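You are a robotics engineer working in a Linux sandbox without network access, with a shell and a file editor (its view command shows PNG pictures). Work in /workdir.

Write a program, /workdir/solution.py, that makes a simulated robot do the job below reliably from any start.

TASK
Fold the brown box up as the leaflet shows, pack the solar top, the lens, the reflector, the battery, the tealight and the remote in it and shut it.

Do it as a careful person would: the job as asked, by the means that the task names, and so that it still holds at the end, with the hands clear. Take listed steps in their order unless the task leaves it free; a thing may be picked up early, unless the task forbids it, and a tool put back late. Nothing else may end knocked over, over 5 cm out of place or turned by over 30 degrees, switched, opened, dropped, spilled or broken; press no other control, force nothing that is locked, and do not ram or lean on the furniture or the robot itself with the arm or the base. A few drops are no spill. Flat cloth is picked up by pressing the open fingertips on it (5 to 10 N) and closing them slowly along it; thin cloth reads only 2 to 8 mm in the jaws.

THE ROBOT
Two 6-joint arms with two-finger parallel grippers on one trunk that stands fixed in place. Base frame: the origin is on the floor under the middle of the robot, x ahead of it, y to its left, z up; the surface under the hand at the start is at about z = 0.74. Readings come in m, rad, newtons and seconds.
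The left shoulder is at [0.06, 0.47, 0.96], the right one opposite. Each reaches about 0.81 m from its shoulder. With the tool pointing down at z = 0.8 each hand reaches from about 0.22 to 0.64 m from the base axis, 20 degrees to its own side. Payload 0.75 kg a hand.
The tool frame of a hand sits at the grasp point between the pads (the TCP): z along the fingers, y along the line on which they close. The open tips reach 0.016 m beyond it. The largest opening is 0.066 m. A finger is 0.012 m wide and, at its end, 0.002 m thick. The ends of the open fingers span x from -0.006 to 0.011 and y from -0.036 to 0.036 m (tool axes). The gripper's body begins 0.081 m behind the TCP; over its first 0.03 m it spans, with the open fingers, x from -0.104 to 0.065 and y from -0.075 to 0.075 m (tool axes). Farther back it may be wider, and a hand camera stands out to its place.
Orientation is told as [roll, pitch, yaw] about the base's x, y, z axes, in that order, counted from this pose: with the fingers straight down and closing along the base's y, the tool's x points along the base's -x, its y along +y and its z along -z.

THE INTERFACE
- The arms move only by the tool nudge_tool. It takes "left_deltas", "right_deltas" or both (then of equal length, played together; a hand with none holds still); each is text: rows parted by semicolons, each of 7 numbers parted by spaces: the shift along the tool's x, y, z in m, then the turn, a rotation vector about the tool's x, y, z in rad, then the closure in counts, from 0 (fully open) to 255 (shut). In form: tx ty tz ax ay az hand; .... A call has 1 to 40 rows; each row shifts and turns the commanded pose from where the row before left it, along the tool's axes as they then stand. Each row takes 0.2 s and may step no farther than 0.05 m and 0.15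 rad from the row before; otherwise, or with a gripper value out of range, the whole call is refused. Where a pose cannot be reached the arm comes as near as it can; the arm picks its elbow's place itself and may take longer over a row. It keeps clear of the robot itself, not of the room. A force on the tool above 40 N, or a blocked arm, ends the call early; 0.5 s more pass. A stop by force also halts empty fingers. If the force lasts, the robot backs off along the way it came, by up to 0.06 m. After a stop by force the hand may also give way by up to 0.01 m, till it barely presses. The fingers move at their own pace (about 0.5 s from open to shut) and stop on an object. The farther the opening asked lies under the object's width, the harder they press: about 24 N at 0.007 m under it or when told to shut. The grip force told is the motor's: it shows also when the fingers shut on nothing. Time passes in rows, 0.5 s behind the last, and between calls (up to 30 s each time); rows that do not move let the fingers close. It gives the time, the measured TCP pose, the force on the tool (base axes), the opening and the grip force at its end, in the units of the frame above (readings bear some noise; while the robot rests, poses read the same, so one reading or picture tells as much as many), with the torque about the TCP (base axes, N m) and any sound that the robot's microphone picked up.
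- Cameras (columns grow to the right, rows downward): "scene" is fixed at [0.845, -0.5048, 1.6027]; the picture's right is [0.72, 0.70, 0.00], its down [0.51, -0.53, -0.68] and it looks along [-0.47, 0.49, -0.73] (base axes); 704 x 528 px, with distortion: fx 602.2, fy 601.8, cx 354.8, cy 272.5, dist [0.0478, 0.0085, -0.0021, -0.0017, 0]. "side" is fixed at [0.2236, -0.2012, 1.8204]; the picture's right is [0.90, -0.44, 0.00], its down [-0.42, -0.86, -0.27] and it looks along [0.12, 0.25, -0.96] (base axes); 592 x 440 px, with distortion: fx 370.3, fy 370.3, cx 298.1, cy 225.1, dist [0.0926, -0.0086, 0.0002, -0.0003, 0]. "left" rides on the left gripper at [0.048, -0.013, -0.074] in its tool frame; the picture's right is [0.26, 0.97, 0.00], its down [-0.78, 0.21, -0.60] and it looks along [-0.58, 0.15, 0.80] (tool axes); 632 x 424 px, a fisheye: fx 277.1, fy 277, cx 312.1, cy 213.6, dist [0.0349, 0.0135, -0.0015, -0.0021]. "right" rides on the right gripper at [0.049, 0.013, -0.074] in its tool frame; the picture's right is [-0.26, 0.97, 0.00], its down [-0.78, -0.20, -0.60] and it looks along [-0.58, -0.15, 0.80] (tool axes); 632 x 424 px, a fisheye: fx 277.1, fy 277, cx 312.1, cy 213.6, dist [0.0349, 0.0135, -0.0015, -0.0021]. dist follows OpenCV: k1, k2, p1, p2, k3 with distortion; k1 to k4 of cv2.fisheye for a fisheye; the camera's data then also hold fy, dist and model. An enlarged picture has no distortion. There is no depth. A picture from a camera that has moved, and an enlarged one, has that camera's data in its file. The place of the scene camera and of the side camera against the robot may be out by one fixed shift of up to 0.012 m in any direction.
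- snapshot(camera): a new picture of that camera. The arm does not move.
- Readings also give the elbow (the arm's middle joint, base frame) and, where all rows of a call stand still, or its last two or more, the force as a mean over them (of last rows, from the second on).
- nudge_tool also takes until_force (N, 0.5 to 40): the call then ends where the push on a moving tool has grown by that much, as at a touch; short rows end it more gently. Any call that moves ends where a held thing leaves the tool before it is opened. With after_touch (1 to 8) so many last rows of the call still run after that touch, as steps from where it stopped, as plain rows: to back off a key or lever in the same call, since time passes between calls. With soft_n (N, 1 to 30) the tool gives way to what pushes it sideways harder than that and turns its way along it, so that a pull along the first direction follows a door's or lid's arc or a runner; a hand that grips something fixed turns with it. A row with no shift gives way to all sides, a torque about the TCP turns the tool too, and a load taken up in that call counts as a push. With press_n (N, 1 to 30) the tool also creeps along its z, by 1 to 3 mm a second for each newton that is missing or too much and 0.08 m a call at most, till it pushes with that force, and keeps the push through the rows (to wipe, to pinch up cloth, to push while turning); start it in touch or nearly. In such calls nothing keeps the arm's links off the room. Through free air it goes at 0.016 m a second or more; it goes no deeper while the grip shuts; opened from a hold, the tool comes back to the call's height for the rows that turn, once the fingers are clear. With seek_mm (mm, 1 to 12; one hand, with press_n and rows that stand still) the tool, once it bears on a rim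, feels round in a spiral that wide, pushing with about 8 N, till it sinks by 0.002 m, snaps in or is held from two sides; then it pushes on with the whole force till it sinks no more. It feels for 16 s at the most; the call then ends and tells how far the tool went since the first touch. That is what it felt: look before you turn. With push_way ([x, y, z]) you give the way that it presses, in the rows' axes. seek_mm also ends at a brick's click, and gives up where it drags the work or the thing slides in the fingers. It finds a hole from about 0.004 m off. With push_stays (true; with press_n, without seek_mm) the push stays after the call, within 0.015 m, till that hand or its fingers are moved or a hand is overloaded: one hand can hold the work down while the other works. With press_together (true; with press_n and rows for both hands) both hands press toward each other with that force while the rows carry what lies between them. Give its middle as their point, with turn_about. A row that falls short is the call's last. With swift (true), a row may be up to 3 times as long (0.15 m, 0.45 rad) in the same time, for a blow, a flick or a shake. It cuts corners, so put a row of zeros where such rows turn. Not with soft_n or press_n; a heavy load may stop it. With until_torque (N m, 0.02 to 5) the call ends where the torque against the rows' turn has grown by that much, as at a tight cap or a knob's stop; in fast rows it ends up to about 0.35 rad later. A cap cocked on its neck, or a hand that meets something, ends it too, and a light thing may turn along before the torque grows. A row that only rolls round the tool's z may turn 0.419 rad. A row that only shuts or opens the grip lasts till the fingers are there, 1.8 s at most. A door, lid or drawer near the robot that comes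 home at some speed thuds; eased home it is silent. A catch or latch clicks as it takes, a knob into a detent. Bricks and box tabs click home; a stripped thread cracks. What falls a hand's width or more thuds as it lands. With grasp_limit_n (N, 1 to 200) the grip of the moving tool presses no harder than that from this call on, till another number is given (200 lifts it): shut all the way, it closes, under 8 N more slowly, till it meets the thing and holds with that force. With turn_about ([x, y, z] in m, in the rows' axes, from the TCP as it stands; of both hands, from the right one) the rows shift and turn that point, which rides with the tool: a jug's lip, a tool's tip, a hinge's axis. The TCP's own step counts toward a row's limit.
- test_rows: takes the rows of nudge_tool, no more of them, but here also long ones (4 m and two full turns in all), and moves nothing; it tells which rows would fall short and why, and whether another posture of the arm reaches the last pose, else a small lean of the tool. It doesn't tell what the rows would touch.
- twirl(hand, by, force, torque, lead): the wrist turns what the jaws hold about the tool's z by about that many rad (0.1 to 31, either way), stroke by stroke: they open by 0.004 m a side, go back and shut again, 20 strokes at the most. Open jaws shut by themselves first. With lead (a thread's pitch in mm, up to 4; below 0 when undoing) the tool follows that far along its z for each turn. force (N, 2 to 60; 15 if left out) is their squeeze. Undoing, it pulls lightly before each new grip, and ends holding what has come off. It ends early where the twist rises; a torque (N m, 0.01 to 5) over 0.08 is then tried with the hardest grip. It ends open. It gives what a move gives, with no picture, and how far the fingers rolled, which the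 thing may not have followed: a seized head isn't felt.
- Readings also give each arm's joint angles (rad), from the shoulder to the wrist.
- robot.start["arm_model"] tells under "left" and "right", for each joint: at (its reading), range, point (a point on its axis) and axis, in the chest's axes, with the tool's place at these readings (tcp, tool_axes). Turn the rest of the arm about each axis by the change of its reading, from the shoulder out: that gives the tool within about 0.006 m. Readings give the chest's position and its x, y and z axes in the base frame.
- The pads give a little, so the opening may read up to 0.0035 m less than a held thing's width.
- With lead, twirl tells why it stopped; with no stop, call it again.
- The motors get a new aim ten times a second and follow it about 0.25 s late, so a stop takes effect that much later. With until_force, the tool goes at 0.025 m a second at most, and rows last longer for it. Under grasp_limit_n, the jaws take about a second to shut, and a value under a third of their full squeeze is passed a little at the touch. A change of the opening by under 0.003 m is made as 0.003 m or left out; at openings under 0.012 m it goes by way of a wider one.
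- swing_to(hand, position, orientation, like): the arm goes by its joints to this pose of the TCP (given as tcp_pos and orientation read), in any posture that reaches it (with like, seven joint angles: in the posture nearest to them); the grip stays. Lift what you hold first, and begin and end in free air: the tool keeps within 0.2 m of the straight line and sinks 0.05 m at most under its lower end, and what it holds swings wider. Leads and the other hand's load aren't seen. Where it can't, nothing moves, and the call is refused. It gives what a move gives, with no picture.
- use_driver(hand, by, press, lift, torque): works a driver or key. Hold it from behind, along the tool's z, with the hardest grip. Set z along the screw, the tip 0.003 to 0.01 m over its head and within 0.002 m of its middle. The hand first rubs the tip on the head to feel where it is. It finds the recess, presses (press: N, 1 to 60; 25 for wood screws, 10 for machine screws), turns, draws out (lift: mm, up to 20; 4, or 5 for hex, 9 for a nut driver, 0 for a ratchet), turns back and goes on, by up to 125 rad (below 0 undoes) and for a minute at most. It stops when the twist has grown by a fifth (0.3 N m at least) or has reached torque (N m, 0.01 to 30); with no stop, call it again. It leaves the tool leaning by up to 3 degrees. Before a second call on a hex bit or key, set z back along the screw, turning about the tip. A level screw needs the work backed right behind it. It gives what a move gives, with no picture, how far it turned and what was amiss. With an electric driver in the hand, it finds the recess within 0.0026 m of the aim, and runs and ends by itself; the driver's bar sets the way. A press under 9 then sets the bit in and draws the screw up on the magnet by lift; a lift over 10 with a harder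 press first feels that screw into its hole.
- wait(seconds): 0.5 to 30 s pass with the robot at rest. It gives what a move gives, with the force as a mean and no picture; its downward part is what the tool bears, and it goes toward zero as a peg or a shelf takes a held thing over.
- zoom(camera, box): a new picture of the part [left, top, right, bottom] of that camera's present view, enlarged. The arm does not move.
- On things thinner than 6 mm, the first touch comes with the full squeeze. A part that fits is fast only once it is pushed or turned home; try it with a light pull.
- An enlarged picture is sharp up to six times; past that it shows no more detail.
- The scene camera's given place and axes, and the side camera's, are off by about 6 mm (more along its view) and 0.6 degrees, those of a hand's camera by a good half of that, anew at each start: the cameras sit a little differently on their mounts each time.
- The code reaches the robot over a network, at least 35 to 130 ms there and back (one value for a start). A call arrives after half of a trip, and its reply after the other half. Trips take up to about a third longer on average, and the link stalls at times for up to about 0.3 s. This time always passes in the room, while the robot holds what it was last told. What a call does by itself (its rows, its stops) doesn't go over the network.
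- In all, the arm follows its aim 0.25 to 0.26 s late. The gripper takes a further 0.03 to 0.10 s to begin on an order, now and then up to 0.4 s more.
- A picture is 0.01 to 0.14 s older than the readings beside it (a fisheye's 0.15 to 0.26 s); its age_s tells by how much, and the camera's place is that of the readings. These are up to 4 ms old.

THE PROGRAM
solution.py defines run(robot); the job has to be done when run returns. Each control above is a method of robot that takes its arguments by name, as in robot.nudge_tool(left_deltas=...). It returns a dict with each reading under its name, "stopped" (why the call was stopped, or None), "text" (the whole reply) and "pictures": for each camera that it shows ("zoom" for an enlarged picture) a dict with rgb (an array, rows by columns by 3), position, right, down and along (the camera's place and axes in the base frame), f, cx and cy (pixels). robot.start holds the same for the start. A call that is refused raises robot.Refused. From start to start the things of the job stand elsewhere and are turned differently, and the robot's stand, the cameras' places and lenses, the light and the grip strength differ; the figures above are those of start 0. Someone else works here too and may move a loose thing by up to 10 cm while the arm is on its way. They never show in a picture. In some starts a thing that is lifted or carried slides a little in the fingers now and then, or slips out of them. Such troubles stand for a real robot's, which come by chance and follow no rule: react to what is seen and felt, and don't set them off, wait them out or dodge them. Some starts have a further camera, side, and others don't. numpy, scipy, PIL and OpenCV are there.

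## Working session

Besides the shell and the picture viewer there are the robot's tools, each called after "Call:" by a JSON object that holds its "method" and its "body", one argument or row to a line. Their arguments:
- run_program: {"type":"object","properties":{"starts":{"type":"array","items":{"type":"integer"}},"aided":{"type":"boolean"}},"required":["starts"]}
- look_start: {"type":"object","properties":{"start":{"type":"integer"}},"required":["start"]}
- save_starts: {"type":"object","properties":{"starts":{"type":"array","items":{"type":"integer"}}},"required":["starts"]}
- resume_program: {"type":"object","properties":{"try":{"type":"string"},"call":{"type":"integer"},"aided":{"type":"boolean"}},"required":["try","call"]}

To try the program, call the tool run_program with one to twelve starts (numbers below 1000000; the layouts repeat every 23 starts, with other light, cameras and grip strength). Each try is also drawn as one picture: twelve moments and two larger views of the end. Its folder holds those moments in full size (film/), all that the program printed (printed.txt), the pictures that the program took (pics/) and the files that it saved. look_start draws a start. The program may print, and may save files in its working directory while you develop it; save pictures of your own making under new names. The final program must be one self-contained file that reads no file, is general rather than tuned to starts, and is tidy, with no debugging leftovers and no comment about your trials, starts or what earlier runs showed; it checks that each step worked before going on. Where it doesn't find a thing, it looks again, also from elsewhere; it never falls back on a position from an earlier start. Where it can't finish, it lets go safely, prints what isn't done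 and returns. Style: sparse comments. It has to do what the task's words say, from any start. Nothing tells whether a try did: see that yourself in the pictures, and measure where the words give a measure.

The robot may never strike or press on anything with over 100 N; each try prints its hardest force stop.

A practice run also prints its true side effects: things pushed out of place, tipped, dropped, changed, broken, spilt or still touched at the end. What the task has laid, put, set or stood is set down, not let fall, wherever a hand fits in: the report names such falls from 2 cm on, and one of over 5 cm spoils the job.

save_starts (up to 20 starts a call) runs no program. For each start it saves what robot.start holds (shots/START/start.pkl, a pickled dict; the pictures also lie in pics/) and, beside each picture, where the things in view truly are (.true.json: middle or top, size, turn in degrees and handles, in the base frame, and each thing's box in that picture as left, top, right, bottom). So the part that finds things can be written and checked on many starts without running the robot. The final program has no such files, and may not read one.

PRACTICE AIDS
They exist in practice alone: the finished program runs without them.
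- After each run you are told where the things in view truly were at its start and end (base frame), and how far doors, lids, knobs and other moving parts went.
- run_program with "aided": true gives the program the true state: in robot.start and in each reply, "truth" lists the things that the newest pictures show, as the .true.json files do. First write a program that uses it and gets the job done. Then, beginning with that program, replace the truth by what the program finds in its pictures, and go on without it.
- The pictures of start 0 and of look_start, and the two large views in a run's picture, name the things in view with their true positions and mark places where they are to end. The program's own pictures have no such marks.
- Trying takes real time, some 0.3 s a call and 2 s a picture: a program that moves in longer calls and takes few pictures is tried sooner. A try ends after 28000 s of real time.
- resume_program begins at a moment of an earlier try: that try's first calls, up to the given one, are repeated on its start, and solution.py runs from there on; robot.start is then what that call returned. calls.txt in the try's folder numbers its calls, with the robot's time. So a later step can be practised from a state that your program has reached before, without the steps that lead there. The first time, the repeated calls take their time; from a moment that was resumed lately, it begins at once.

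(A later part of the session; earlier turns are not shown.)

View /tmp/c169.png

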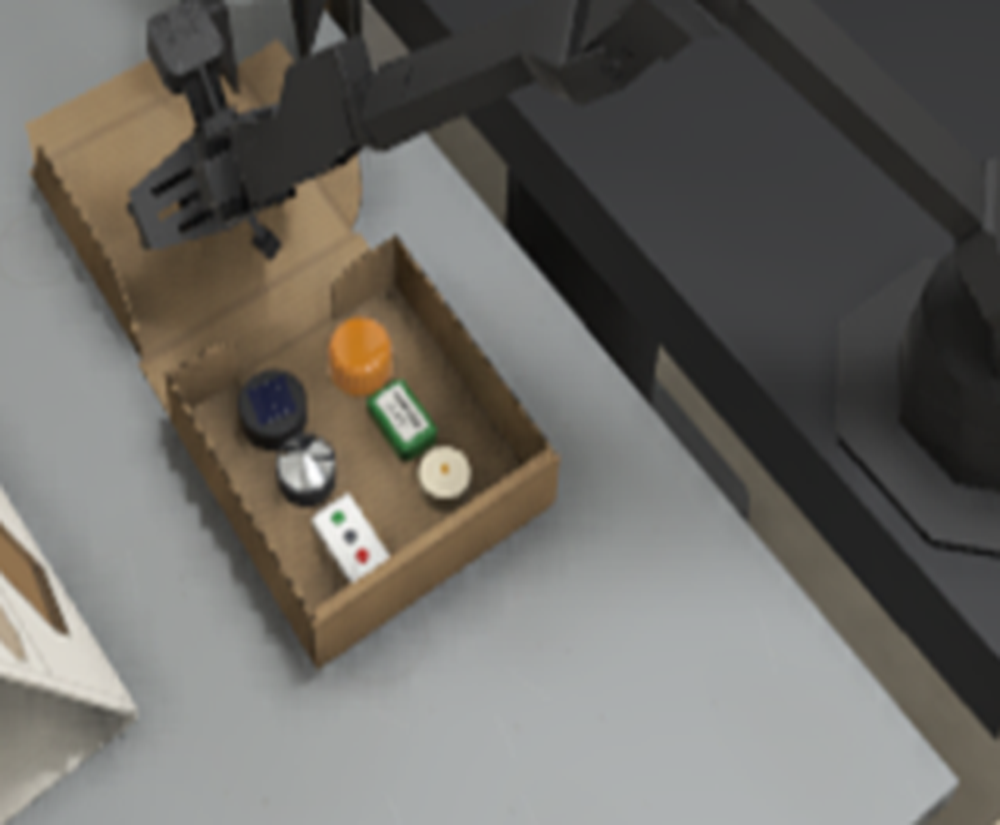

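```bash
cd /workdir; sed -n 1,520p solution.py
```

```text
"""Folds a flat mailer box, packs six things in it and shuts it, with two arms and their wrist cameras.

The box's frame has its origin under the middle of the base, y towards the front wall and x along that wall, away from the robot.
"""
import re

import cv2
import numpy as np
from scipy.ndimage import map_coordinates
from scipy.optimize import least_squares
from scipy.spatial.transform import Rotation

X, Y, Z = np.eye(3)
inv = np.linalg.inv
DOWN = np.diag([-1., 1., -1.])
UPPER_ARM, FOREARM, HAND = .3059, .3, .1998
UPPER_BEND = np.arctan2(.3, .06)
JOINT_LOW = np.array([-3.0, -1.78, .07, -3.0, -1.8, -3.0])
JOINT_HIGH = np.array([3.0, 1.2, 3.07, 3.0, 2.16, 3.0])
JOINT_FRICTION = np.array([.0035, .012, .0075, .004, .004, .004])
JOINT_STIFFNESS = np.array([110., 265., 230., 60., 80., 15.])
OPEN = .066
HAND_BODY = np.array([(x, side * y, z) for side in (-1, 1) for x, y, z in (
    (.02, .076, -.072), (-.02, .076, -.072), (.02, .076, -.1), (-.02, .076, -.1), (.065, .027, -.074), (-.104, .026, -.085))])
TABLE, CARD = .74, .003


class Trouble(Exception):
    pass


def unit(v):
    v = np.asarray(v, float)
    return v / np.linalg.norm(v)


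def polar(degrees):
    return np.array([np.cos(np.radians(degrees)), 0, np.sin(np.radians(degrees))])


def pose(R=np.eye(3), p=(0, 0, 0)):
    T = np.eye(4)
    T[:3, :3], T[:3, 3] = R, p
    return T


def shift(*p):
    return pose(p=np.hstack(p))


def rot(axis, degrees):
    return Rotation.from_rotvec(unit(axis) * np.radians(degrees)).as_matrix()


def turn(axis, degrees, about=(0, 0, 0)):
    R = rot(axis, degrees)
    return pose(R, np.asarray(about) - R @ about)


def from_vector(v):
    return pose(Rotation.from_rotvec(v[3:]).as_matrix(), v[:3])


def to_vector(T):
    return np.r_[T[:3, 3], Rotation.from_matrix(T[:3, :3]).as_rotvec()]


def apply(T, points):
    return np.asarray(points, float) @ T[:3, :3].T + T[:3, 3]


def fingertip(side=0, gap=0.):
    return np.array([.006, side * gap / 2, .016])


def tool_at(R, place, point=fingertip()):
    return pose(R, np.asarray(place, float) - R @ point)


class Arm:
    """Kinematics of one arm, its calibration and the state of its joints' friction."""

    def __init__(self, name, reply):
        self.name = name
        self.shoulder = np.array(reply['arm_model'][name]['point'][1]) + reply['chest position']
        self.signs = np.array([-1, 1, 1, -1, 1, -1]) if name == 'left' else np.ones(6)
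        self.offsets, self.mount, self.eye = np.zeros(6), np.eye(4), None
        self.gap = reply[name + '_finger_gap']
        self.trim, self.kept_off = np.zeros(6), 0
        self.astray = True  # the commanded pose isn't known till a swing has set it
        self.read(reply)
        self.restart()

    def read(self, reply):
        self.q = np.array(reply[self.name + '_joint angles'])[[0, 1, 3, 4, 5, 6]] * self.signs
        R = Rotation.from_euler('xyz', reply[self.name + '_orientation']).as_matrix() @ DOWN
        self.reading = pose(R, reply[self.name + '_tcp_pos'])
        self.opening = reply[self.name + '_finger_gap']

    def restart(self):
        self.sent, self.aim, self.way = self.reading, self.q, np.zeros(6)

    def forward(self, q):
        rise, dip = UPPER_BEND - q[1], q[1] + q[2] - np.pi / 2
        r = UPPER_ARM * np.cos(rise) + FOREARM * np.cos(dip)
        z = UPPER_ARM * np.sin(rise) - FOREARM * np.sin(dip)
        R = (Rotation.from_euler('ZY', [q[0], dip]) * Rotation.from_euler('XYX', q[3:])).as_matrix() @ rot(Y, 90)
        return pose(R, self.shoulder + [r * np.cos(q[0]), r * np.sin(q[0]), z] + HAND * R[:, 2])

    def true(self, q):
        return self.mount @ self.forward(q + self.offsets)

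    def solve(self, T, near=None, slack=1e-6):
        """Joint readings that put the real tool at T, give or take some slack, or None."""
        S = inv(self.mount) @ T
        w = S[:3, 3] - HAND * S[:3, 2] - self.shoulder
        r, d = np.hypot(w[0], w[1]), np.clip(np.linalg.norm(w), .1, UPPER_ARM + FOREARM - .003)
        waist = np.arctan2(w[1], w[0])
        rise = np.arctan2(w[2], r) + np.arccos((UPPER_ARM ** 2 + d * d - FOREARM ** 2) / (2 * UPPER_ARM * d))
        dip = -np.arctan2(w[2] - UPPER_ARM * np.sin(rise), r - UPPER_ARM * np.cos(rise))
        M = Rotation.from_euler('ZY', [waist, dip]).as_matrix().T @ S[:3, :3] @ rot(Y, -90)
        a, b, c = Rotation.from_matrix(M).as_euler('XYX')
        if near is not None and np.cos(a - near[3]) < 0:
            a, b, c = a - np.copysign(np.pi, a), -b, c - np.copysign(np.pi, c)
        q = np.array([waist, UPPER_BEND - rise, dip + np.pi / 2 - UPPER_BEND + rise, a, b, c]) - self.offsets
        q = np.clip(q, JOINT_LOW, JOINT_HIGH)
        return q if (abs(self.true(q) - T) * [1, 1, 1, 3]).max() < slack else None

    def reach(self, T, near=None):
        q = self.solve(T, near, .06)
        if q is None:
            raise Trouble(f'the {self.name} hand cannot reach {np.round(T[:3, 3], 3)}')
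        return q

    def order(self, q):
        """The pose to command so that sag and friction leave the joints at q, but short of the robot's platform."""
        self.way = np.clip(self.way + (q - self.aim) / .001, -1, 1)
        self.aim = q
        upper, fore = UPPER_ARM * np.cos(UPPER_BEND - q[1]), FOREARM * np.sin(q[1] + q[2])
        sag = np.array([0, .004 + .045 * upper + .025 * fore, .025 * fore, 0, 0, 0])
        T = self.forward(q + JOINT_FRICTION * self.way - sag + self.trim)
        x, _, z = apply(T, HAND_BODY).T
        self.kept_off = max(0, *np.interp(z, [.825, .87, .9], [.176, .162, 0]) - x)
        return shift(self.kept_off, 0, 0) @ T

    def pushing(self, T, force, point=fingertip()):
        """The pose to aim at so that the point of a tool held up at T pushes with that force."""
        q = self.reach(T)
        J = np.array([apply(self.true(q + e * 1e-5), point) - apply(T, point) for e in np.eye(6)]) / 1e-5
        return self.true(q + J @ force / JOINT_STIFFNESS)

    @property
    def now(self):
        return self.true(self.q)

    @property
    def goal(self):
        return self.true(self.aim)

    def tip(self, side=0):
        return apply(self.now, fingertip(side, self.opening))


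class Rig:
    def __init__(self, robot):
        self.robot, self.clicks, self.stops = robot, 0, 0
        self.left, self.right = self.arms = [Arm(name, robot.start) for name in ('left', 'right')]

    def call(self, control, **arguments):
        reply = getattr(self.robot, control)(**arguments)
        self.clicks += ' '.join(re.findall(r'heard:.*', reply['text'])).count('click')
        for arm in self.arms:
            arm.read(reply)
            arm.astray |= bool(reply['stopped']) or f'{arm.name} hand out of reach' in reply['text']
        return reply

    def swing(self, arm, T):
        q, arm.trim = arm.reach(T), np.zeros(6)
        sent = arm.order(q)
        angles = Rotation.from_matrix(sent[:3, :3] @ DOWN).as_euler('xyz')
        like = np.insert(q * arm.signs, 2, 0)
        self.call('swing_to', hand=arm.name, position=sent[:3, 3].tolist(), orientation=angles.tolist(), like=like.tolist())
        arm.sent, arm.astray = sent, False

    def move(self, ways, step=.03, **options):
        """Takes each arm through its waypoints: poses, or (pose, gap) pairs. False where a force stopped it."""
        ways = {arm: [w if isinstance(w, tuple) else (w, None) for w in way] for arm, way in ways.items()}
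        length = max(map(len, ways.values()))
        last = {arm: (arm.goal, arm.gap, arm.aim) for arm in ways}
        plan = {arm: [] for arm in ways}
        for i in range(length):
            targets = {arm: way[min(i, len(way) - 1)] for arm, way in ways.items()}
            moves = {arm: to_vector(inv(last[arm][0]) @ targets[arm][0]) for arm in ways}
            count = max(max(np.linalg.norm(v[:3]) / step, np.linalg.norm(v[3:]) / min(.09, step * 10)) for v in moves.values())
            count = max(1, int(np.ceil(count - .01)))
            for arm, (T, gap) in targets.items():
                start, first_gap, q = last[arm]
                gap = first_gap if gap is None else gap
                for t in np.arange(1, count + 1) / count:
                    q = arm.reach(start @ from_vector(moves[arm] * t), q)
                    plan[arm].append((q, first_gap + t * (gap - first_gap)))
                last[arm] = T, gap, q
        return self.play(plan, **options)

    def play(self, plan, **options):
        """Runs rows of (joints, gap) for each arm."""
        done, length = 0, max(map(len, plan.values()))
        while done < length:
            texts = {}
            for arm, rows in plan.items():
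                lines = []
                for q, arm.gap in rows[done:done + 40]:
                    sent = arm.order(q)
                    closure = int(np.clip(round(255 * (1 - arm.gap / OPEN)), 0, 255))
                    step = to_vector(inv(arm.sent) @ sent)
                    step /= max(1, np.linalg.norm(step[:3]) / .049, np.linalg.norm(step[3:]) / .148)
                    lines.append(' '.join(f'{v:.6f}' for v in step) + f' {closure}')
                    arm.sent = arm.sent @ from_vector(step)
                texts[arm.name + '_deltas'] = ';'.join(lines)
            stopped = self.call('nudge_tool', **texts, **options)['stopped']
            if not stopped:
                done += 40
                continue
            for arm in self.arms:
                arm.restart()
            row = re.search(r'row (\d+)', stopped)
            if not (row and 'left the tool' in stopped):
                self.stops += 1
                return False
            done += int(row[1])
        return True

    def travel(self, goals):
        """Takes arms through free air by their joints, each to a pose or a (pose, gap) pair."""
        goals = {arm: goal if isinstance(goal, tuple) else (goal, arm.gap) for arm, goal in goals.items()}
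        ends = {arm: arm.reach(T) for arm, (T, _) in goals.items()}
        count = max(np.abs(q - arm.aim) @ [.5, .5, .4, .25, .3, .25] for arm, q in ends.items())
        shares = np.linspace(0, 1, int(count / .04) + 3)[1:]
        plan = {arm: [(arm.aim + t * (q - arm.aim), goals[arm][1]) for t in shares] for arm, q in ends.items()}
        if not self.play(plan):
            raise Trouble('a hand met something on its way')
        for arm, (T, _) in goals.items():
            if arm.astray or np.abs(arm.q - arm.aim).max() > .04:
                self.swing(arm, T)

    def settle(self, arms, tolerance=.001, tries=4):
        """In free air: corrects what the friction model left over."""
        goals = {arm: arm.goal for arm in arms}
        for _ in range(tries):
            off = [arm for arm in arms if np.linalg.norm(apply(goals[arm], fingertip()) - arm.tip()) > tolerance + 2 * arm.kept_off]
            if not off:
                return
            for arm in off:
                arm.trim = np.clip(arm.trim + .8 * (arm.aim - arm.q), -.015, .015)
                arm.aim = arm.q
            self.move({arm: [goals[arm]] for arm in off})

    def land(self, arm, T):
        """Comes down to a pose just over the table, slowly at the last."""
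        for height, step, tolerance in (.01, .015, .003), (0, .004, .0015):
            self.move({arm: [shift(0, 0, height) @ T]}, step=step)
            self.settle([arm], tolerance)

    def look(self, camera, pause=.6):
        if pause:
            self.call('wait', seconds=pause)
        return self.view(self.robot.snapshot(camera=camera), camera)

    def view(self, reply, camera):
        return View(reply['pictures'][camera], camera, {arm.name: arm for arm in self.arms}.get(camera))


def corner(side=0, gap=0.):
    """The fingertip's corner that is lowest when the hand leans towards its camera."""
    return np.array([.011, side * gap / 2, .016])


def hinge(x, y, heading):
    """A crease's frame on the flat blank: x runs out along the flap, z up."""
    return pose(rot(Z, heading), (x, y, CARD / 2))


def stance(arm, H, lean, tilt=0):
    """Tool axes that close along H's x, point back along it by tilt and lean to the shoulder; and which finger is outermost."""
    side = np.sign((arm.shoulder - H[:3, 3]) @ H[:3, 1])
    return H[:3, :3] @ rot(Y, tilt) @ rot(X, -side * lean) @ rot(Z, -side * 90) @ DOWN, side


class Hold:
    """One hand that pins the card to the table."""

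    def __init__(self, rig, arm, B, spot, lean=35, force=20, hover=.005):
        self.rig, self.arm, self.force, self.hover = rig, arm, force, hover
        self.T = tool_at(stance(arm, B, lean)[0], apply(B, [*spot, CARD]), corner())
        rig.travel({arm: (shift(0, 0, .09) @ self.T, .012)})
        rig.move({arm: [shift(0, 0, hover) @ self.T]}, step=.02)
        rig.settle([arm], .002)

    def against(self, push):
        return self.arm.pushing(self.T, -.45 * push * [1, 1, 0] - self.force * Z, corner())

    def press(self):
        self.rig.move({self.arm: [self.against(0 * Z)]}, step=.005)
        return self

    def release(self, height=.09):
        self.rig.move({self.arm: [shift(0, 0, self.hover) @ self.T]}, step=.008)
        self.rig.move({self.arm: [shift(0, 0, height) @ self.T]})


class Fold:
    """One hand that pushes a flap over, from where its rim stands a little off the table."""

    def __init__(self, rig, arm, H, reach, start, lean=35, tilt=8):
        self.rig, self.arm, self.H, self.reach, self.start = rig, arm, H, reach, start
        self.R, self.side = stance(arm, H, lean, tilt)
        self.slope, self.depth, self.floor = 83 - tilt, .008 if tilt < 20 else .01, 0

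    def hover(self):
        self.rig.travel({self.arm: (shift(0, 0, .09) @ self.tool(self.start, .008 * X), self.gap(self.start))})
        return self

    def touch(self):
        self.rig.land(self.arm, self.tool(self.start, .008 * X))
        self.rig.move({self.arm: [self.tool(self.start)]}, step=.004)
        return self

    def gap(self, angle):
        return np.interp(angle, [30, 60, 110, 150], [OPEN, .025, .025, .014])

    def point(self, angle):
        return corner(self.side, self.gap(angle))

    def place(self, angle):
        edge, face = self.reach * polar(angle) - CARD / 2 * polar(angle + 90), polar(max(angle, self.slope))
        return edge - face * min(self.depth, (edge[2] - self.floor) / face[2])

    def tool(self, angle, off=0 * X):
        return tool_at(self.R, apply(self.H, self.place(angle) + off), self.point(angle))

    def push(self, hold, top, dwell=4):
        rig, arm, bias, angle = self.rig, self.arm, 0 * X, self.start
        for goal in [*np.arange(angle + 2, top - 3, 10), top, top, top]:
            ways = {arm: [], hold.arm: []}
            for angle in (angle + goal) / 2, goal:
                way = polar(max(angle + 90, self.slope + 85))
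                force = self.H[:3, :3] @ way * (min(2.5 + .135 * angle, 7) if self.slope > 60 else 7) / (way @ polar(angle + 90))
                ways[arm].append((arm.pushing(self.tool(angle, bias), force, self.point(angle)), self.gap(angle)))
                ways[hold.arm].append(hold.against(force))
            if not rig.move(ways, step=.005):
                break
            if goal == top:
                rig.call('wait', seconds=dwell)
            miss = apply(inv(self.H) @ arm.now, self.point(angle)) - self.place(angle)
            bias = bias - .6 * miss
        back = [self.tool(a) for a in np.arange(angle, .5 * top, -10)] + [self.tool(.5 * top, .008 * X)]
        rig.move({arm: back + [shift(0, 0, .05) @ back[-1]], hold.arm: [hold.against(0 * Z)]}, step=.008)


def drag(rig, B, G):
    """Presses both hands on the flat blank and slides it towards G."""
    spots = {rig.left: (0, .13), rig.right: (.02, -.2)}

    def tool(arm, share, z=CARD):
        place = apply(B @ from_vector(share * to_vector(inv(B) @ G)), [*spots[arm], z])
        return tool_at(stance(arm, shift(B[:3, 3]), 25)[0], place, corner())

    force = {arm: 4 * unit((tool(arm, 1) - tool(arm, 0))[:3, 3]) - 12 * Z for arm in spots}
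    rig.travel({arm: (tool(arm, 0, .07), .02) for arm in spots})
    rig.move({arm: [tool(arm, 0, .008)] for arm in spots}, step=.015)
    rig.settle(rig.arms, .002)
    rig.move({arm: [arm.pushing(tool(arm, 0), -12 * Z, corner())] for arm in spots}, step=.005)
    rig.move({arm: [arm.pushing(tool(arm, t), force[arm], corner()) for t in (.1, .5, 1.3, 1.3)] for arm in spots}, step=.008)
    rig.move({arm: [shift(0, 0, .004) @ arm.now, shift(0, 0, .07) @ arm.now] for arm in spots}, step=.01)


def crease_side(rig, B, sx, flat, top=40):
    """Pins one side and lifts the blank by its other edge, which leaves the pinned side a little raised."""
    holder, arm = rig.arms[::-sx]
    H, reach = B @ hinge(sx * .1015, -.015, 90 + 90 * sx), .253
    hold = Hold(rig, holder, B, (sx * .122, -.015), 32).press()
    R, side = stance(arm, H, 32, 12 if flat else 8)
    point, squeeze = corner(side, OPEN), 11 if flat else 6

    def push(*steps, step=.003):
        forces = [H[:3, :3] @ force for _, force in steps]
        rig.move({arm: [arm.pushing(tool_at(R, apply(H, place), point), force, point) for (place, _), force in zip(steps, forces)],
                  holder: [hold.against(force) for force in forces]}, step=step)
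        return apply(inv(H) @ arm.now, point)

    def lifted(angle, share=1):
        return first + reach * (polar(angle) - X), share * ((.5 + .04 * angle) * polar(angle + 90) - squeeze * polar(angle))

    rig.travel({arm: (tool_at(R, apply(H, [reach + .008, 0, .07]), point), OPEN)})
    rig.land(arm, tool_at(R, apply(H, [reach + .007, 0, .005]), point))
    floor = push(([reach + .005, 0, -CARD / 2], -(5 if flat else 1) * Z))[2]
    first = push(([reach - .002, 0, floor], [-4, 0, -5] if flat else [-2, 0, 0]))
    first = push((first, [-squeeze, 0, -3 * flat]))
    for angle in range(10, top + 1, 10):
        miss = push(lifted(angle - 8), lifted(angle - 5), lifted(angle), step=.006) - lifted(angle)[0]
        if miss @ polar(angle) < -.012:
            break
    rig.call('wait', seconds=5)
    low = max(.5 * (angle - 15), 3)
    push(*[lifted(a, .6) for a in np.linspace(angle, low, 5)], (lifted(low)[0] + .015 * X, 0 * X), step=.01)
    rig.move({arm: [shift(0, 0, .04) @ arm.goal]})
    hold.release()


def fold_side(rig, B, sx, start, top):
    holder, arm = rig.arms[::sx]
    hold = Hold(rig, holder, B, (-sx * .065, -.01), 33).press()
    Fold(rig, arm, B @ hinge(sx * .1015, -.005, 90 - 90 * sx), .05, start).hover().touch().push(hold, top)
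    hold.release()


def fold_ears(rig, B, sy, ears, top):
    holder, arm = rig.arms[::-sy]
    hold = Hold(rig, holder, B, (0, -sy * .08), 30, 15).press()
    for sx, angle in ears.items():
        fold_ear(rig, arm, B, sx, sy, top, min(angle - 7, max(angle, 0) - 25))
    hold.release()


def crease_front(rig, B, top=42):
    """Pins the front wall, stands both sides straight and tips the tray about the wall's crease, which leaves the wall a little raised."""
    arm, hold = rig.right, Hold(rig, rig.left, B, (0, .14)).press()
    far, near = (tool_at(stance(arm, B, 25)[0], apply(B, [x, -.055, .028])) for x in (.1, -.1015))
    let_go(rig, arm, pinch(rig, arm, far, .04))
    T = pinch(rig, arm, near, .04)

    def tipped(angle):
        tip = apply(B @ turn(X, -angle, [0, .1065, CARD / 2]) @ inv(B) @ T, fingertip())
        return tool_at(rot(B[:3, 0], -.65 * angle) @ T[:3, :3], tip)

    rig.move({arm: [arm.pushing(tipped(a), 2 * Z) for a in np.linspace(0, top, 8)]}, step=.012)
    rig.call('wait', seconds=6)
    rig.move({arm: [tipped(a) for a in np.linspace(top, 10, 6)]}, step=.012)
    let_go(rig, arm, tipped(12))
    hold.release()


def finger_hull(R, side, gap, depth):
    """Corners of the part of a finger that lies less than depth above its tip, from the tip."""
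    tip = (np.array([[x, side * (gap / 2 + y), .016] for x in (.001, .011) for y in (0, .002)]) - corner(side, gap)) @ R.T
    root = (np.array([[x, side * (gap / 2 + y), -.049] for x in (-.027, .029) for y in (.008, .027)]) - corner(side, gap)) @ R.T
    return np.vstack([tip, tip + (root - tip) * ((depth - tip[:, 2:]) / (root - tip)[:, 2:])])


def fold_ear(rig, arm, B, sx, sy, top=158, start=-25):
    """Swings an ear of an upright side inwards, pushing low on it so that the side stays up."""
    pivot = np.array([sx * .1015, sy * .103, 0])
    R, side = stance(arm, B @ hinge(*pivot[:2], 90 - 90 * sx), 35 if sx == sy == 1 else 25)
    point = corner(side, OPEN)

    def push(angle):
        return np.array([-sx * np.cos(np.radians(angle)), -sy * np.sin(np.radians(angle)), 0])

    def place(angle, clear=0):
        along = np.array([-sx * np.sin(np.radians(angle)), sy * np.cos(np.radians(angle)), 0])
        height = np.interp(angle, [60, 120], [.012, .028])
        hull = finger_hull(B[:3, :3].T @ R, side, OPEN, .048 - height)
        reaches = hull @ push(angle)
        touch = np.average(hull, 0, np.exp(reaches / .002))
        return pivot + (.043 - touch @ along) * along - (reaches.max() + CARD / 2 + clear) * push(angle) + height * Z

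    def tool(angle, clear=0, off=0 * X):
        return tool_at(R, apply(B, place(angle, clear) + off), point)

    rig.travel({arm: (shift(0, 0, .07) @ tool(start, .008), OPEN)})
    rig.move({arm: [tool(start, .008)]}, step=.015)
    rig.settle([arm], .002)
    bias, angle = 0 * X, start
    for goal in [*np.arange(20, top - 5, 30), top, top, top]:
        angles = np.linspace(angle, goal, 4)[1:]
        rig.move({arm: [arm.pushing(tool(a, 0, bias), B[:3, :3] @ push(a) * np.clip(a / 20, 0, 2), point) for a in angles]}, step=.006)
        angle = goal
        if goal == top:
            rig.call('wait', seconds=3)
        miss = apply(inv(B) @ arm.now, point) - place(angle)
        bias = bias - .6 * miss
        if np.linalg.norm(miss) > .01:
            break
    back = [tool(a) for a in np.arange(angle, 80, -10)] + [tool(80, .004)]
    rig.move({arm: back + [shift(0, 0, .06) @ back[-1]]}, step=.01)


def roll_front(rig, B, shape):
    """Raises the front wall and rolls the inner wall down over the ears with one finger, while the other comes to back the wall."""
    arm, H = rig.left, B @ hinge(-.01, .1065, 90)
    hold = Hold(rig, rig.right, B, (.055, -.005), 38).press()
    sprung = sum(shape) > 120
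    first = (90, 100, 13) if sprung else (max(shape[0], 8), *shape[1:])
    later = (40, 11, 9), (90, 11, 9), (90, 13, 12), (90, 100, 13), (90, 90, 90)
    start = sum(first)
    stages = np.array([first, *(stage for stage in later if sum(stage) > start + 15)])

    def place(angle):
        wall, top, _ = (np.interp(angle, stages.sum(1), column) for column in stages.T)
        edge = .051 * polar(wall) + .007 * polar(wall + top) + .049 * polar(angle) - CARD / 2 * polar(angle + 90)
        face = polar(max(angle, 84))
        return edge - face * (min(.012, edge[2] / face[2]) if angle < 90 else np.interp(angle, [215, 240], [.012, .005]))

    def grip(angle):
        tilt = np.interp(angle, [140, 160, 180, 200, 230], [32, 25, 12, 0, -7])
        R, outer = stance(arm, H, np.interp(angle, [40, 160], [0, 25]), tilt)
        backing = (np.interp(angle, [160, 190, 230], [.014, .002, -.001]) - place(max(angle, 160))[0]) / np.cos(np.radians(tilt))
        gap = backing * np.interp(angle, [70, 130], [0, 1])
        return R, corner(-outer, gap + np.interp(angle, [150, 200], [.004, 0])), gap

    def tool(angle, off=0 * X):
        R, point, _ = grip(angle)
        return tool_at(R, apply(H, place(angle) + off), point)

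    if sprung:
        push_upright(rig, H)
    else:
        rig.travel({arm: (shift(0, 0, .09) @ tool(start, .01 * X), 0)})
        rig.land(arm, tool(start, .01 * X))
    rig.move({arm: [(tool(start), grip(start)[2])]}, step=.004)
```

```bash
cd /workdir; sed -n 520,1000p solution.py
```

```text
    rig.move({arm: [(tool(start), grip(start)[2])]}, step=.004)
    bias, angle = 0 * X, start
    for goal in range(int(start) // 15 * 15 + 15, 241, 15):
        ways = {arm: [], hold.arm: []}
        for angle in np.linspace(angle, goal, 4)[1:]:
            way = polar(max(angle + 90, 155))
            force = way * np.interp(angle, [8, 50, 110, 115, 200, 210], [1.5, 3.5, 3.5, 7, 8, 9]) / (way @ polar(angle + 90))
            force = H[:3, :3] @ np.minimum(force, [0, 0, np.inf]) * ((angle - 200) / 40 if sprung else 1)
            ways[arm].append((arm.pushing(tool(angle, bias), force, grip(angle)[1]), grip(angle)[2]))
            ways[hold.arm].append(hold.against(force))
        if not rig.move(ways, step=.006):
            rig.move({arm: [shift(0, 0, .07) @ arm.now]})
            break
        miss = apply(inv(H) @ arm.now, grip(angle)[1]) - place(angle)
        bias = bias - .6 * miss
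    else:
        lock_front(rig, H, hold)
    hold.release()


def push_upright(rig, H):
    """Stands a front wall that has sprung back up again with the outer finger, the other one high over the inner wall."""
    arm = rig.left
    R, outer = stance(arm, H, 5, 45)
    point = corner(outer, OPEN)
    before, upright = (tool_at(R, apply(H, [x, 0, .024]), point) for x in (.045, .002))
    rig.travel({arm: (shift(0, 0, .08) @ before, OPEN)})
    rig.move({arm: [before]}, step=.015)
    rig.settle([arm], .002)
    rig.move({arm: [arm.pushing(upright, -6 * H[:3, 0], point)]}, step=.005)


def lock_front(rig, H, hold):
    """Squeezes the foot of the inner wall past its dead centre and lets the tabs find their slots."""
    arm = rig.left
    R, outer = stance(arm, H, 25, -5)

    def go(x, z, gap, closure, down):
        point = corner(-outer, gap)
        T = arm.pushing(tool_at(R, apply(H, [x, 0, z]), point), -down * Z, point)
        rig.move({arm: [(T, closure), T], hold.arm: [hold.against(0 * Z)]}, step=.004)

    go(-.031, .0015, .033, .033, 8)
    go(-.0135, .007, .016, 0, 0)
    rig.call('wait', seconds=3)
    for closure, down in (0, 0), (0, 8), (.005, 8), (.008, 8), (.011, 8), (.014, 8):
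        go(-.0095, .007, .009, closure, down)
    let_go(rig, arm, arm.now)


def seat_front(rig, B):
    """Squeezes the foot of the inner wall and eases off again, while the other hand presses the tabs down."""
    left, right = rig.arms
    T = tool_at(stance(right, B @ hinge(0, .1, 205), 10, 43)[0], apply(B, [-.08, .0995, .054]))
    held = take_front(rig, B, .072, .011)
    rig.travel({right: (shift(0, -.1, .06) @ T, 0)})
    rig.move({right: [shift(0, 0, .02) @ T, shift(0, 0, .006) @ T]}, step=.015)
    rig.settle([right], .0015)
    rig.move({right: [right.pushing(T, -16 * Z)] * 2}, step=.004)
    for closure in .005, .008, .011, .014:
        rig.move({left: [(held, closure), held]})
    rig.move({right: [shift(0, 0, .005) @ T, shift(0, 0, .02) @ T, shift(0, -.1, .06) @ T]}, step=.015)
    let_go(rig, left, held)


def press_front(rig, B):
    """Presses on the wall's top to send the tabs home."""
    arm = rig.left
    T = tool_at(stance(arm, B @ hinge(0, .1, 180), 0, 28)[0], apply(B, [0, .0995, .053]))
    rig.travel({arm: (shift(0, 0, .06) @ T, 0)})
    rig.move({arm: [shift(0, 0, .006) @ T]}, step=.015)
    rig.settle([arm], .0015)
    rig.move({arm: [arm.pushing(T, -15 * Z)] * 3}, step=.004)
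    rig.move({arm: [shift(0, 0, .005) @ T]}, step=.008)
    rig.move({arm: [shift(0, 0, .07) @ T]})


def pinch(rig, arm, T, gap=.03):
    rig.travel({arm: (shift(0, 0, .07) @ T, gap)})
    rig.move({arm: [T]}, step=.015)
    rig.settle([arm], .002)
    rig.move({arm: [(T, 0), T, T]})
    return T


def let_go(rig, arm, T):
    rig.move({arm: [(T, .03), T, shift(0, 0, .07) @ T]})


def take_front(rig, B, x=.002, z=.018):
    lean = np.interp(B[1, 3], [-.1, .1], [25, -3])
    return pinch(rig, rig.left, tool_at(stance(rig.left, B @ hinge(0, .103, 90), lean)[0], apply(B, [x, .103, z])))


def carry(rig, B, G):
    """Takes the tray by its front wall and slides it to G."""
    T = G @ inv(B) @ take_front(rig, B)
    rig.move({rig.left: [T]}, step=.008)
    rig.settle([rig.left], .002)
    let_go(rig, rig.left, T)


def slip_under(rig, B, T, run_up=.025, gap=OPEN):
    """Tilts the tray so that the lid leaves the table while the right hand's lower finger slides under it to T. The left hand keeps its grip."""
    left, right = rig.arms
    inside = shift(0, 0, .009) @ T
    outside = shift(-run_up * B[:3, 1]) @ inside
    rig.travel({right: (shift(0, 0, .09) @ outside, gap)})
    rig.move({right: [outside]}, step=.015)
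    held = take_front(rig, B)
    rig.move({left: [B @ turn(X, -15, [0, .106, 0]) @ inv(B) @ held] * 2}, step=.005)
    rig.move({right: [inside]}, step=.01)
    rig.settle([right], .0015)
    rig.move({right: [T]}, step=.005)
    rig.move({left: [held] * 2}, step=.005)
    return held


def raise_wing(rig, B, sx, top=45):
    """Slips a finger under the end of a wing and bends it up while the other hand pins the lid."""
    arm = rig.right
    R, lower = stance(arm, B @ hinge(0, 0, -90), 15 * (sx > 0), 45)
    point = fingertip(lower, OPEN)

    def place(angle):
        x, _, z = .033 * polar(angle)
        return np.array([sx * (.098 + x + .0086), -.323, max(z - .009, .005)])

    def tool(angle, off=0 * X):
        return tool_at(R, apply(B, place(angle) + off), point)

    let_go(rig, rig.left, slip_under(rig, B, tool(22), .035))
    hold = Hold(rig, rig.left, B, (sx * .025, -.26), 42, 20, .02)
    bias, angle = 0 * X, 22
    for goal in 22, 34, top, top:
        ways = {arm: [], hold.arm: []}
        for angle in (angle + goal) / 2, goal:
            force = B[:3, :3] @ (9 * polar(angle + 90) * [sx, 0, 1] + 5 * Y)
            ways[arm].append(arm.pushing(tool(angle, bias), force, point))
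            ways[hold.arm].append(hold.against(force))
        rig.move(ways, step=.004)
        if goal == top:
            rig.call('wait', seconds=2)
        miss = apply(inv(B) @ arm.now, point) - place(angle)
        bias = bias - .6 * miss
    rig.move({arm: [tool(20), tool(20, -.03 * Y), tool(20, .06 * Z - .04 * Y)], hold.arm: [hold.against(0 * Z)]}, step=.008)
    hold.release()


def fold_wing(rig, B, sx, start, top):
    fold = Fold(rig, rig.right, B @ hinge(sx * .098, -.315, 90 - 90 * sx), .041, start, 34 + 4 * sx).hover()
    hold = Hold(rig, rig.left, B, (0, -.255), 42).press()
    fold.touch().push(hold, top)
    hold.release()


def fold_flap(rig, B, start, top):
    fold = Fold(rig, rig.right, B @ hinge(0, -.3565, -90), .0425, max(start, 12), 10, 40)
    if start > 25:
        fold.hover().touch()
    else:
        let_go(rig, rig.left, slip_under(rig, B, fold.tool(fold.start)))
    hold = Hold(rig, rig.left, B, (0, -.28), 42, 20, .015)
    fold.push(hold, top, .5)
    hold.release()


def on_lid(angle, reach):
    """A place on the lid's outer face, in the back wall's hinge frame, when the lid points at that angle."""
    wall = np.interp(angle, [0, 23, 104], [0, 13, 90])
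    return .0515 * polar(wall) + reach * polar(angle) - CARD / 2 * polar(angle + 90)


def under_lid(arm, H, angle, off=0 * X):
    return tool_at(stance(arm, H, 10, 45)[0], apply(H, on_lid(angle, .2025) - .03 * polar(max(angle, 68)) + off))


def raise_lid(rig, B):
    """Holds the tray and lifts the lid by its end till the back wall stands, then lets it come back to about where it rests."""
    arm, H = rig.right, B @ hinge(-.025, -.1065, -90)
    held = slip_under(rig, B, under_lid(arm, H, 11), .05, 0)
    rig.move({rig.left: [rig.left.pushing(B @ turn(X, 9, [0, .103, .018]) @ inv(B) @ held, -8 * Z)]}, step=.005)
    for angles in np.linspace(11, 60, 8), np.linspace(65, 115, 8):
        rig.move({arm: [arm.pushing(under_lid(arm, H, a), H[:3, :3] @ polar(a + 90) * 1.5) for a in angles]}, step=.012)
    rig.call('wait', seconds=6)
    rig.move({arm: [under_lid(arm, H, a) for a in np.linspace(115, 35, 9)] + [under_lid(arm, H, 35, .06 * X)]}, step=.02)
    rig.move({arm: [under_lid(arm, H, 35, .06 * X + .08 * Z)]})
    let_go(rig, rig.left, held)


def span(arm, H, upper, lower, force=0 * X, lean=0):
    """The waypoint that has the fingertips at two places in H, pushing with that force."""
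    across = np.subtract(lower, upper)
    R, side = stance(arm, H, lean, np.degrees(np.arctan2(-across[2], across[0])))
    gap = min(np.linalg.norm(across), OPEN)
    return arm.pushing(tool_at(R, apply(H, upper), fingertip(-side, gap)), H[:3, :3] @ force), gap


def upper_tip(arm, H):
    return apply(inv(H), arm.tip(-stance(arm, H, 0)[1]))


TUCKS = 111, 121, 130


def shut_lid(rig, B, lid):
    """The right hand brings the lid over and backs the box, while the left hand stops it sliding and then tucks the flap in."""
    left, right = rig.arms
    H, F = B @ hinge(-.025, -.1065, -90), B @ hinge(-.025, 0, 90)
    angle, top = (148, max(182 - lid, 13)) if lid > 154 else (min(lid - 5, 60), 28)

    def place(angle):
        return on_lid(angle, np.interp(angle, [85, 100, 108], [.175, .09, .05]))

    def closer(angle, off=0 * X, push=0):
        force = polar(angle + 90) * np.interp(angle, [60, 85, 108, 115], [0, 1, 3.5, 7]) - push * X
        across = polar(np.interp(angle, [100, 120], [-45, -38])) * np.interp(angle, [108, 125], [1e-4, OPEN])
        if angle > 142:
            across = [.002, 0, .036] - place(angle)
        return span(right, H, place(angle) + off, place(angle) + across + off, force, 10)

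    def backstop(y, z, push=0):
        return span(left, F, [y, 0, z], [y, 0, z] + 1e-4 * polar(-45), -push * X)

    def on_top(rise):
        return [-.1065, 0, .0515] + .181 * polar(rise) + CARD / 2 * polar(rise + 90)

    def on_flap(rise, fold):
        reach = np.interp(rise, [9, 13], [.025, .028])
        return [-.1065, 0, .0515] + .2025 * polar(rise) + reach * polar(rise - fold) + CARD / 2 * polar(rise - fold + 90)

    def pressing(rise, off=0 * X, push=0):
        return span(left, F, on_top(rise) + off, on_top(rise) + off + .058 * polar(-22), -push * Z)

    def go(ways, step):
        if not rig.move(ways, step=step):
            raise Trouble('the lid is jammed')

    def tuck(*steps):
        """Takes the lid and its flap through these angles. False where the flap's edge comes to stand on the wall."""
        nonlocal lead, bias
        for rise, fold in steps:
            force = polar(rise - fold - 90) * np.interp(fold, [58, 104], [0, 8]) - 3 * Z
            go({left: [span(left, F, on_top(rise) + lead, on_flap(rise, fold) + lead, force)], right: [closer(angle, bias, -force[0])]}, .005)
            slip, miss = upper_tip(left, F) - on_top(rise), upper_tip(right, H) - place(angle)
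            if rise < 12 and slip[2] > .0045:
                return False
            lead, bias = lead - .6 * slip, bias - .6 * miss * X
        return True

    rig.travel({left: backstop(.18, .21), right: closer(angle, .09 * X + .05 * Z)})
    go({left: [backstop(.15, .08)]}, .025)
    go({left: [backstop(.12, .04), backstop(.111, .038)], right: [closer(angle, .03 * X), closer(angle)]}, .012)
    bias = 0 * X
    for goal in [goal for goal in (65, 85, 100, 110, 125, 135, 142, 148, 148) if goal >= angle]:
        angles = np.linspace(angle, goal, 4)[1:]
        go({right: [closer(a, bias) for a in angles], left: [backstop(.11, .038, np.interp(a, [70, 115, 147], [0, 5, 0])) for a in angles]}, .008)
        angle = goal
        miss = upper_tip(right, H) - place(angle)
        bias = bias - .6 * miss
    wide = .064 * polar(8)
    go({left: [backstop(.17, .045), backstop(.17, .21), span(left, F, on_top(46), on_top(46) + wide)]}, .02)
    go({left: [span(left, F, on_top(rise), on_top(rise) + wide, -Z) for rise in (top + 8, top + 1)]}, .008)
    lead = on_top(top + 1) - upper_tip(left, F)
    tuck(*[(top, fold) for fold in (55, 72, 87, 98)], *[(min(rise, top), TUCKS[0] - less) for rise, less in ((26, 4), (22, 0), (17, 0))])
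    for fold in TUCKS:
        if tuck((14, fold - 2), (13, fold), (9, fold - 2)):
            break
    go({left: [pressing(8, lead, 3)], right: [closer(angle, bias)]}, .005)
    go({left: [pressing(0, lead, 3)], right: [closer(angle, bias, 2)]}, .004)
    rig.call('wait', seconds=5)
    rig.move({right: [closer(angle, .015 * X), closer(angle, .05 * X + .08 * Z)]}, step=.008)
    rig.move({left: [pressing(3)]}, step=.004)
    rig.move({left: [shift(0, .1, .15) @ left.goal]})


class View:
    """A picture with its camera. T is the camera's pose: x right, y down, z along."""

    def __init__(self, picture, name, arm=None):
        self.name, self.arm, self.rgb = name, arm, picture['rgb']
        self.model, self.dist = picture.get('model'), picture.get('dist')
        self.focal = np.array([picture['f'], picture.get('fy', picture['f'])])
        self.centre = np.array([picture['cx'], picture['cy']])
        u, _, v = np.linalg.svd(np.array([picture['right'], picture['down'], picture['along']]).T)
        self.T = pose(u @ v, picture['position'])
        if arm:
            if arm.eye is None:
                arm.eye = arm.first_eye = inv(arm.reading) @ self.T
            self.q = arm.q
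            self.T = arm.now @ arm.eye
        self.read_colours()

    def read_colours(self):
        """Maps of colour and light against the table's, and of card (1), table (-1) and what is too dark to tell."""
        rgb = cv2.GaussianBlur(self.rgb.astype(np.float32), (0, 0), .7) + 4
        uv = self.project(np.stack(np.meshgrid(np.arange(.25, .6, .01), np.arange(-.55, .5, .01), TABLE), -1).reshape(-1, 3))
        seen = rgb[tuple(uv[self.inside(uv)].astype(int).T[::-1])]
        seen = np.vstack([seen, rgb[::40, ::40].reshape(-1, 3)])
        seen = seen[seen.mean(1) > .6 * np.percentile(seen.mean(1), 85)]
        hue = np.log(seen[:, 0] / seen[:, 2])
        self.colour = rgb / np.median(seen[hue < np.percentile(hue, 10) + .08], 0)
        self.light, self.brown = self.colour.mean(2), self.colour[..., 0] - self.colour[..., 2]
        card = np.clip((np.log(self.colour[..., 0] / self.colour[..., 2]) - .25) / .12, -1, 1)
        self.dark = ((self.light < .5) & (self.brown < .08)).astype(np.float32)
        self.card = card * (1 - self.dark)

    def project(self, points, T=None):
        p = apply(inv(self.T if T is None else T), points)
        xy, z = p[..., :2], p[..., 2:]
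        if self.model == 'fisheye':
            r = np.linalg.norm(xy, axis=-1, keepdims=True) + 1e-12
            a = np.arctan2(r, z)
            xy = xy / r * a * np.polyval([*self.dist[::-1], 1], a * a)
        else:
            xy = xy / np.maximum(z, 1e-3)
            if self.model:
                k1, k2, p1, p2, k3 = self.dist
                x, y = xy[..., 0], xy[..., 1]
                r = x * x + y * y
                g = 1 + r * (k1 + r * (k2 + r * k3))
                xy = np.stack([x * g + 2 * p1 * x * y + p2 * (r + 2 * x * x), y * g + p1 * (r + 2 * y * y) + 2 * p2 * x * y], -1)
        return xy * self.focal + self.centre

    def inside(self, uv, margin=4):
        return np.all((uv > margin) & (uv < np.array(self.rgb.shape[1::-1]) - 1 - margin), -1)


def sample(image, uv):
    return map_coordinates(image, [uv[..., 1], uv[..., 0]], order=1, mode='nearest')


HALF_OUTLINE = [(0, .2135), (.039, .2135), (.040, .2165), (.071, .2165), (.073, .2135), (.0945, .2135), (.098, .1615), (.1045, .161),
                (.140, .161), (.150, .141), (.150, .104), (.1515, .103), (.1515, -.103), (.150, -.104), (.150, -.141), (.140, -.161),
                (.1045, -.161), (.098, -.164), (.106, -.1665), (.113, -.1715), (.122, -.182), (.131, -.195), (.139, -.210), (.139, -.337),
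                (.098, -.353), (.097, -.3605), (.091, -.3605), (.080, -.403), (0, -.403)]


def outline(step=.006):
    """Points on the flat blank's upper rim, and the outward direction at each."""
    corners = np.array(HALF_OUTLINE + [(-x, y) for x, y in HALF_OUTLINE[-2:0:-1]])
    points, normals = [], []
    for a, b in zip(corners, np.roll(corners, -1, 0)):
        length = np.linalg.norm(b - a)
        if length > .009:
            count = int(length / step)
            for t in (np.arange(count) + .5) / count:
                points.append([*(a + t * (b - a)), CARD])
                normals.append(unit([a[1] - b[1], b[0] - a[0], 0]))
    return np.array(points), np.array(normals)


def sight_blank(view, T, spans=(30, 25, 20, 12, 6, 3, 3)):
    """The camera's pose against the flat blank, from the guess T, with its information matrix and the count of rim points that fit."""
    rgb = view.rgb.astype(np.float32)
    brown, grey = cv2.GaussianBlur(rgb[..., 0] - rgb[..., 2], (0, 0), .7), rgb.mean(2)
    rim, outward = outline()
    for span in spans:
        uv = view.project(rim, T)
        along = view.project(rim + 1e-4 * np.cross(Z, outward), T) - uv
        normal = along[:, ::-1] * [1, -1] / np.linalg.norm(along, axis=1)[:, None]
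        normal *= np.sign((normal * (view.project(rim + 1e-4 * outward, T) - uv)).sum(1))[:, None]
        s = np.arange(-span - 4, span + 4.01, .5)
        line = uv[:, None] + s[None, :, None] * normal[:, None]
        b, g = sample(brown, line), sample(grey, line)
        drop = (b[:, 6:-10] - b[:, 10:-6]) * (g[:, 16:] > .6 * g[:, :-16])
        i, k = np.arange(len(uv)), np.clip(drop.argmax(1), 1, drop.shape[1] - 2)
        before, peak, after = drop[i, k - 1], drop[i, k], drop[i, k + 1]
        found = s[8 + k] + .5 * np.clip(.5 * (before - after) / np.minimum(before - 2 * peak + after, -1e-6), -1, 1)
        ok = (peak > 12) & view.inside(uv)
        target = (uv + found[:, None] * normal)[ok]

        def misses(T):
            return ((view.project(rim[ok], T) - target) * normal[ok]).sum(1)

        for _ in range(5):
            r = misses(T)
            J = np.array([(misses(T @ from_vector(e * 1e-5)) - r) / 1e-5 for e in np.eye(6)]).T
            weighted = J.T / (1 + (r / max(span / 6, .5)) ** 2)
            T = T @ from_vector(-np.linalg.solve(weighted @ J + np.diag([10] * 3 + [.3] * 3) * span ** 2, weighted @ r))
    return T, weighted @ J, int((abs(r) < 1).sum())


def best_sight(view, places):
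    """The best sighting of the blank, from guesses at its place and at the tilt of the camera."""
    tilts = [turn(X, 0)] + [turn(axis, degrees) for axis in (X, Y) for degrees in (-4, 4)]
    guesses = [inv(places[0]) @ view.T @ tilt for tilt in tilts] + [inv(B) @ view.T for B in places[1:]]
    return max((sight_blank(view, T) for T in guesses), key=lambda sighting: sighting[2])


def whitener(information):
    spread = inv(information + np.eye(6)) + np.diag([.0004 ** 2] * 3 + [.002 ** 2] * 3)
    return np.linalg.cholesky(inv(spread)).T


def calibrate(arms, sightings, B, guess):
    """Fits the blank's place and each arm's joint offsets, mount and camera mount to (arm, joints, camera pose, whitener) sightings."""
    spread = np.r_[[.035] * 6, [.008] * 3, [.005] * 3, [.003] * 3, [.006] * 3]

    def place(x):
        return B @ shift(.03 * x[:2], 0) @ turn(Z, 4 * x[2])

    def misses(x):
        for arm, v in zip(arms, x[3:].reshape(2, -1) * spread):
            arm.offsets = v[:6]
            arm.mount = shift(arm.shoulder) @ from_vector(v[6:12]) @ shift(-arm.shoulder)
            arm.eye = arm.first_eye @ from_vector(v[12:])
        blank = place(x)
        return np.concatenate([W @ to_vector(inv(blank @ T) @ arm.true(q) @ arm.eye) for arm, q, T, W in sightings] + [x])

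    x = least_squares(misses, guess, loss='soft_l1', f_scale=2, ftol=1e-4).x
    return x, place(x), np.sqrt(np.mean(misses(x)[:-len(x)] ** 2))


ENDS = {-1: 'near', 1: 'far'}


class Panel:
    """A flat part of the box. Its corners and its crease (a point on it and the way out from it) are told on the flat blank."""

    def __init__(self, parent, crease, out, corners):
        self.parent, self.pivot, self.axis = parent, np.array([*crease, CARD / 2]), np.cross(out, Z)
        a = np.array([[x, y, CARD / 2] for x, y in corners])
        b = np.roll(a, -1, 0)
        lengths = np.linalg.norm(b - a, axis=1)
        self.outward = np.cross(b - a, Z) / lengths[:, None] * np.sign(np.cross(a, b)[:, 2].sum())
        self.bounds = (self.outward * a).sum(1)
        marks = [(i, (k + .5) / n) for i, n in enumerate((lengths / .007).astype(int)) for k in range(n)]
        self.rim = np.array([a[i] + t * (b[i] - a[i]) for i, t in marks])
        self.rim_outward = self.outward[[i for i, _ in marks]]


def box_panels():
    def strip(x0, y0, x1, y1):
        return [(x0, y0), (x1, y1), (-x1, y1), (-x0, y0)]

    panels = {'base': Panel(None, (0, 0), X, strip(.1015, -.1065, .1015, .1065)),
              'front wall': Panel('base', (0, .1065), Y, strip(.101, .1065, .101, .1575)),
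              'wall top': Panel('front wall', (0, .1575), Y, strip(.098, .1575, .098, .1645)),
              'inner wall': Panel('wall top', (0, .1645), Y, strip(.098, .1645, .0945, .2135)),
              'back wall': Panel('base', (0, -.1065), -Y, strip(.101, -.1065, .101, -.158)),
              'lid': Panel('back wall', (0, -.158), -Y, strip(.097, -.158, .097, -.3605)),
              'flap': Panel('lid', (0, -.3605), -Y, strip(.091, -.3605, .08, -.403))}
    side = [(.1015, -.103), (.1515, -.103), (.1515, .103), (.1015, .103)]
    ear = [(.1045, .103), (.15, .103), (.15, .141), (.14, .161), (.1045, .161)]
    wing = [(.098, -.164), (.113, -.1715), (.122, -.182), (.139, -.21), (.139, -.337), (.098, -.353)]
    for sx, end in ENDS.items():
        panels[f'{end} side'] = Panel('base', (sx * .1015, 0), sx * X, np.multiply(side, [sx, 1]))
        panels[f'{end} wing'] = Panel('lid', (sx * .098, 0), sx * X, np.multiply(wing, [sx, 1]))
        for sy, wall in (1, 'front'), (-1, 'back'):
            panels[f'{end} {wall} ear'] = Panel(f'{end} side', (0, sy * .103), sy * Y, np.multiply(ear, [sx, sy]))
    return panels


PANELS = box_panels()
FLAT = {name: 0 for name in PANELS if name != 'base'}
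FRONT = 'front wall', 'wall top', 'inner wall'
CUT_FLAT, CUT_UP = .3, .7


def lineage(name):
    return [name, *lineage(PANELS[name].parent)] if name else []


def panel_poses(B, angles):
    poses = {None: B}
    for name, panel in PANELS.items():
        poses[name] = poses[panel.parent] @ turn(panel.axis, angles.get(name, 0), panel.pivot)
    return [poses[name] for name in PANELS]


def first_hit(poses, eye, points, owners):
    """For rays from the eye to points: the share of the way at which each meets a panel other than its owner, and which."""
    shares = np.full((len(poses), len(points)), np.inf)
    for i, (T, panel) in enumerate(zip(poses, PANELS.values())):
        start, ways = (eye - T[:3, 3]) @ T[:3, :3], (points - eye) @ T[:3, :3]
        share = (CARD / 2 - start[2]) / ways[:, 2]
        hit = np.all((start + share[:, None] * ways) @ panel.outward.T < panel.bounds + .0005, 1) & (owners != i)
        shares[i, hit] = share[hit]
    return shares.min(0), shares.argmin(0)
```

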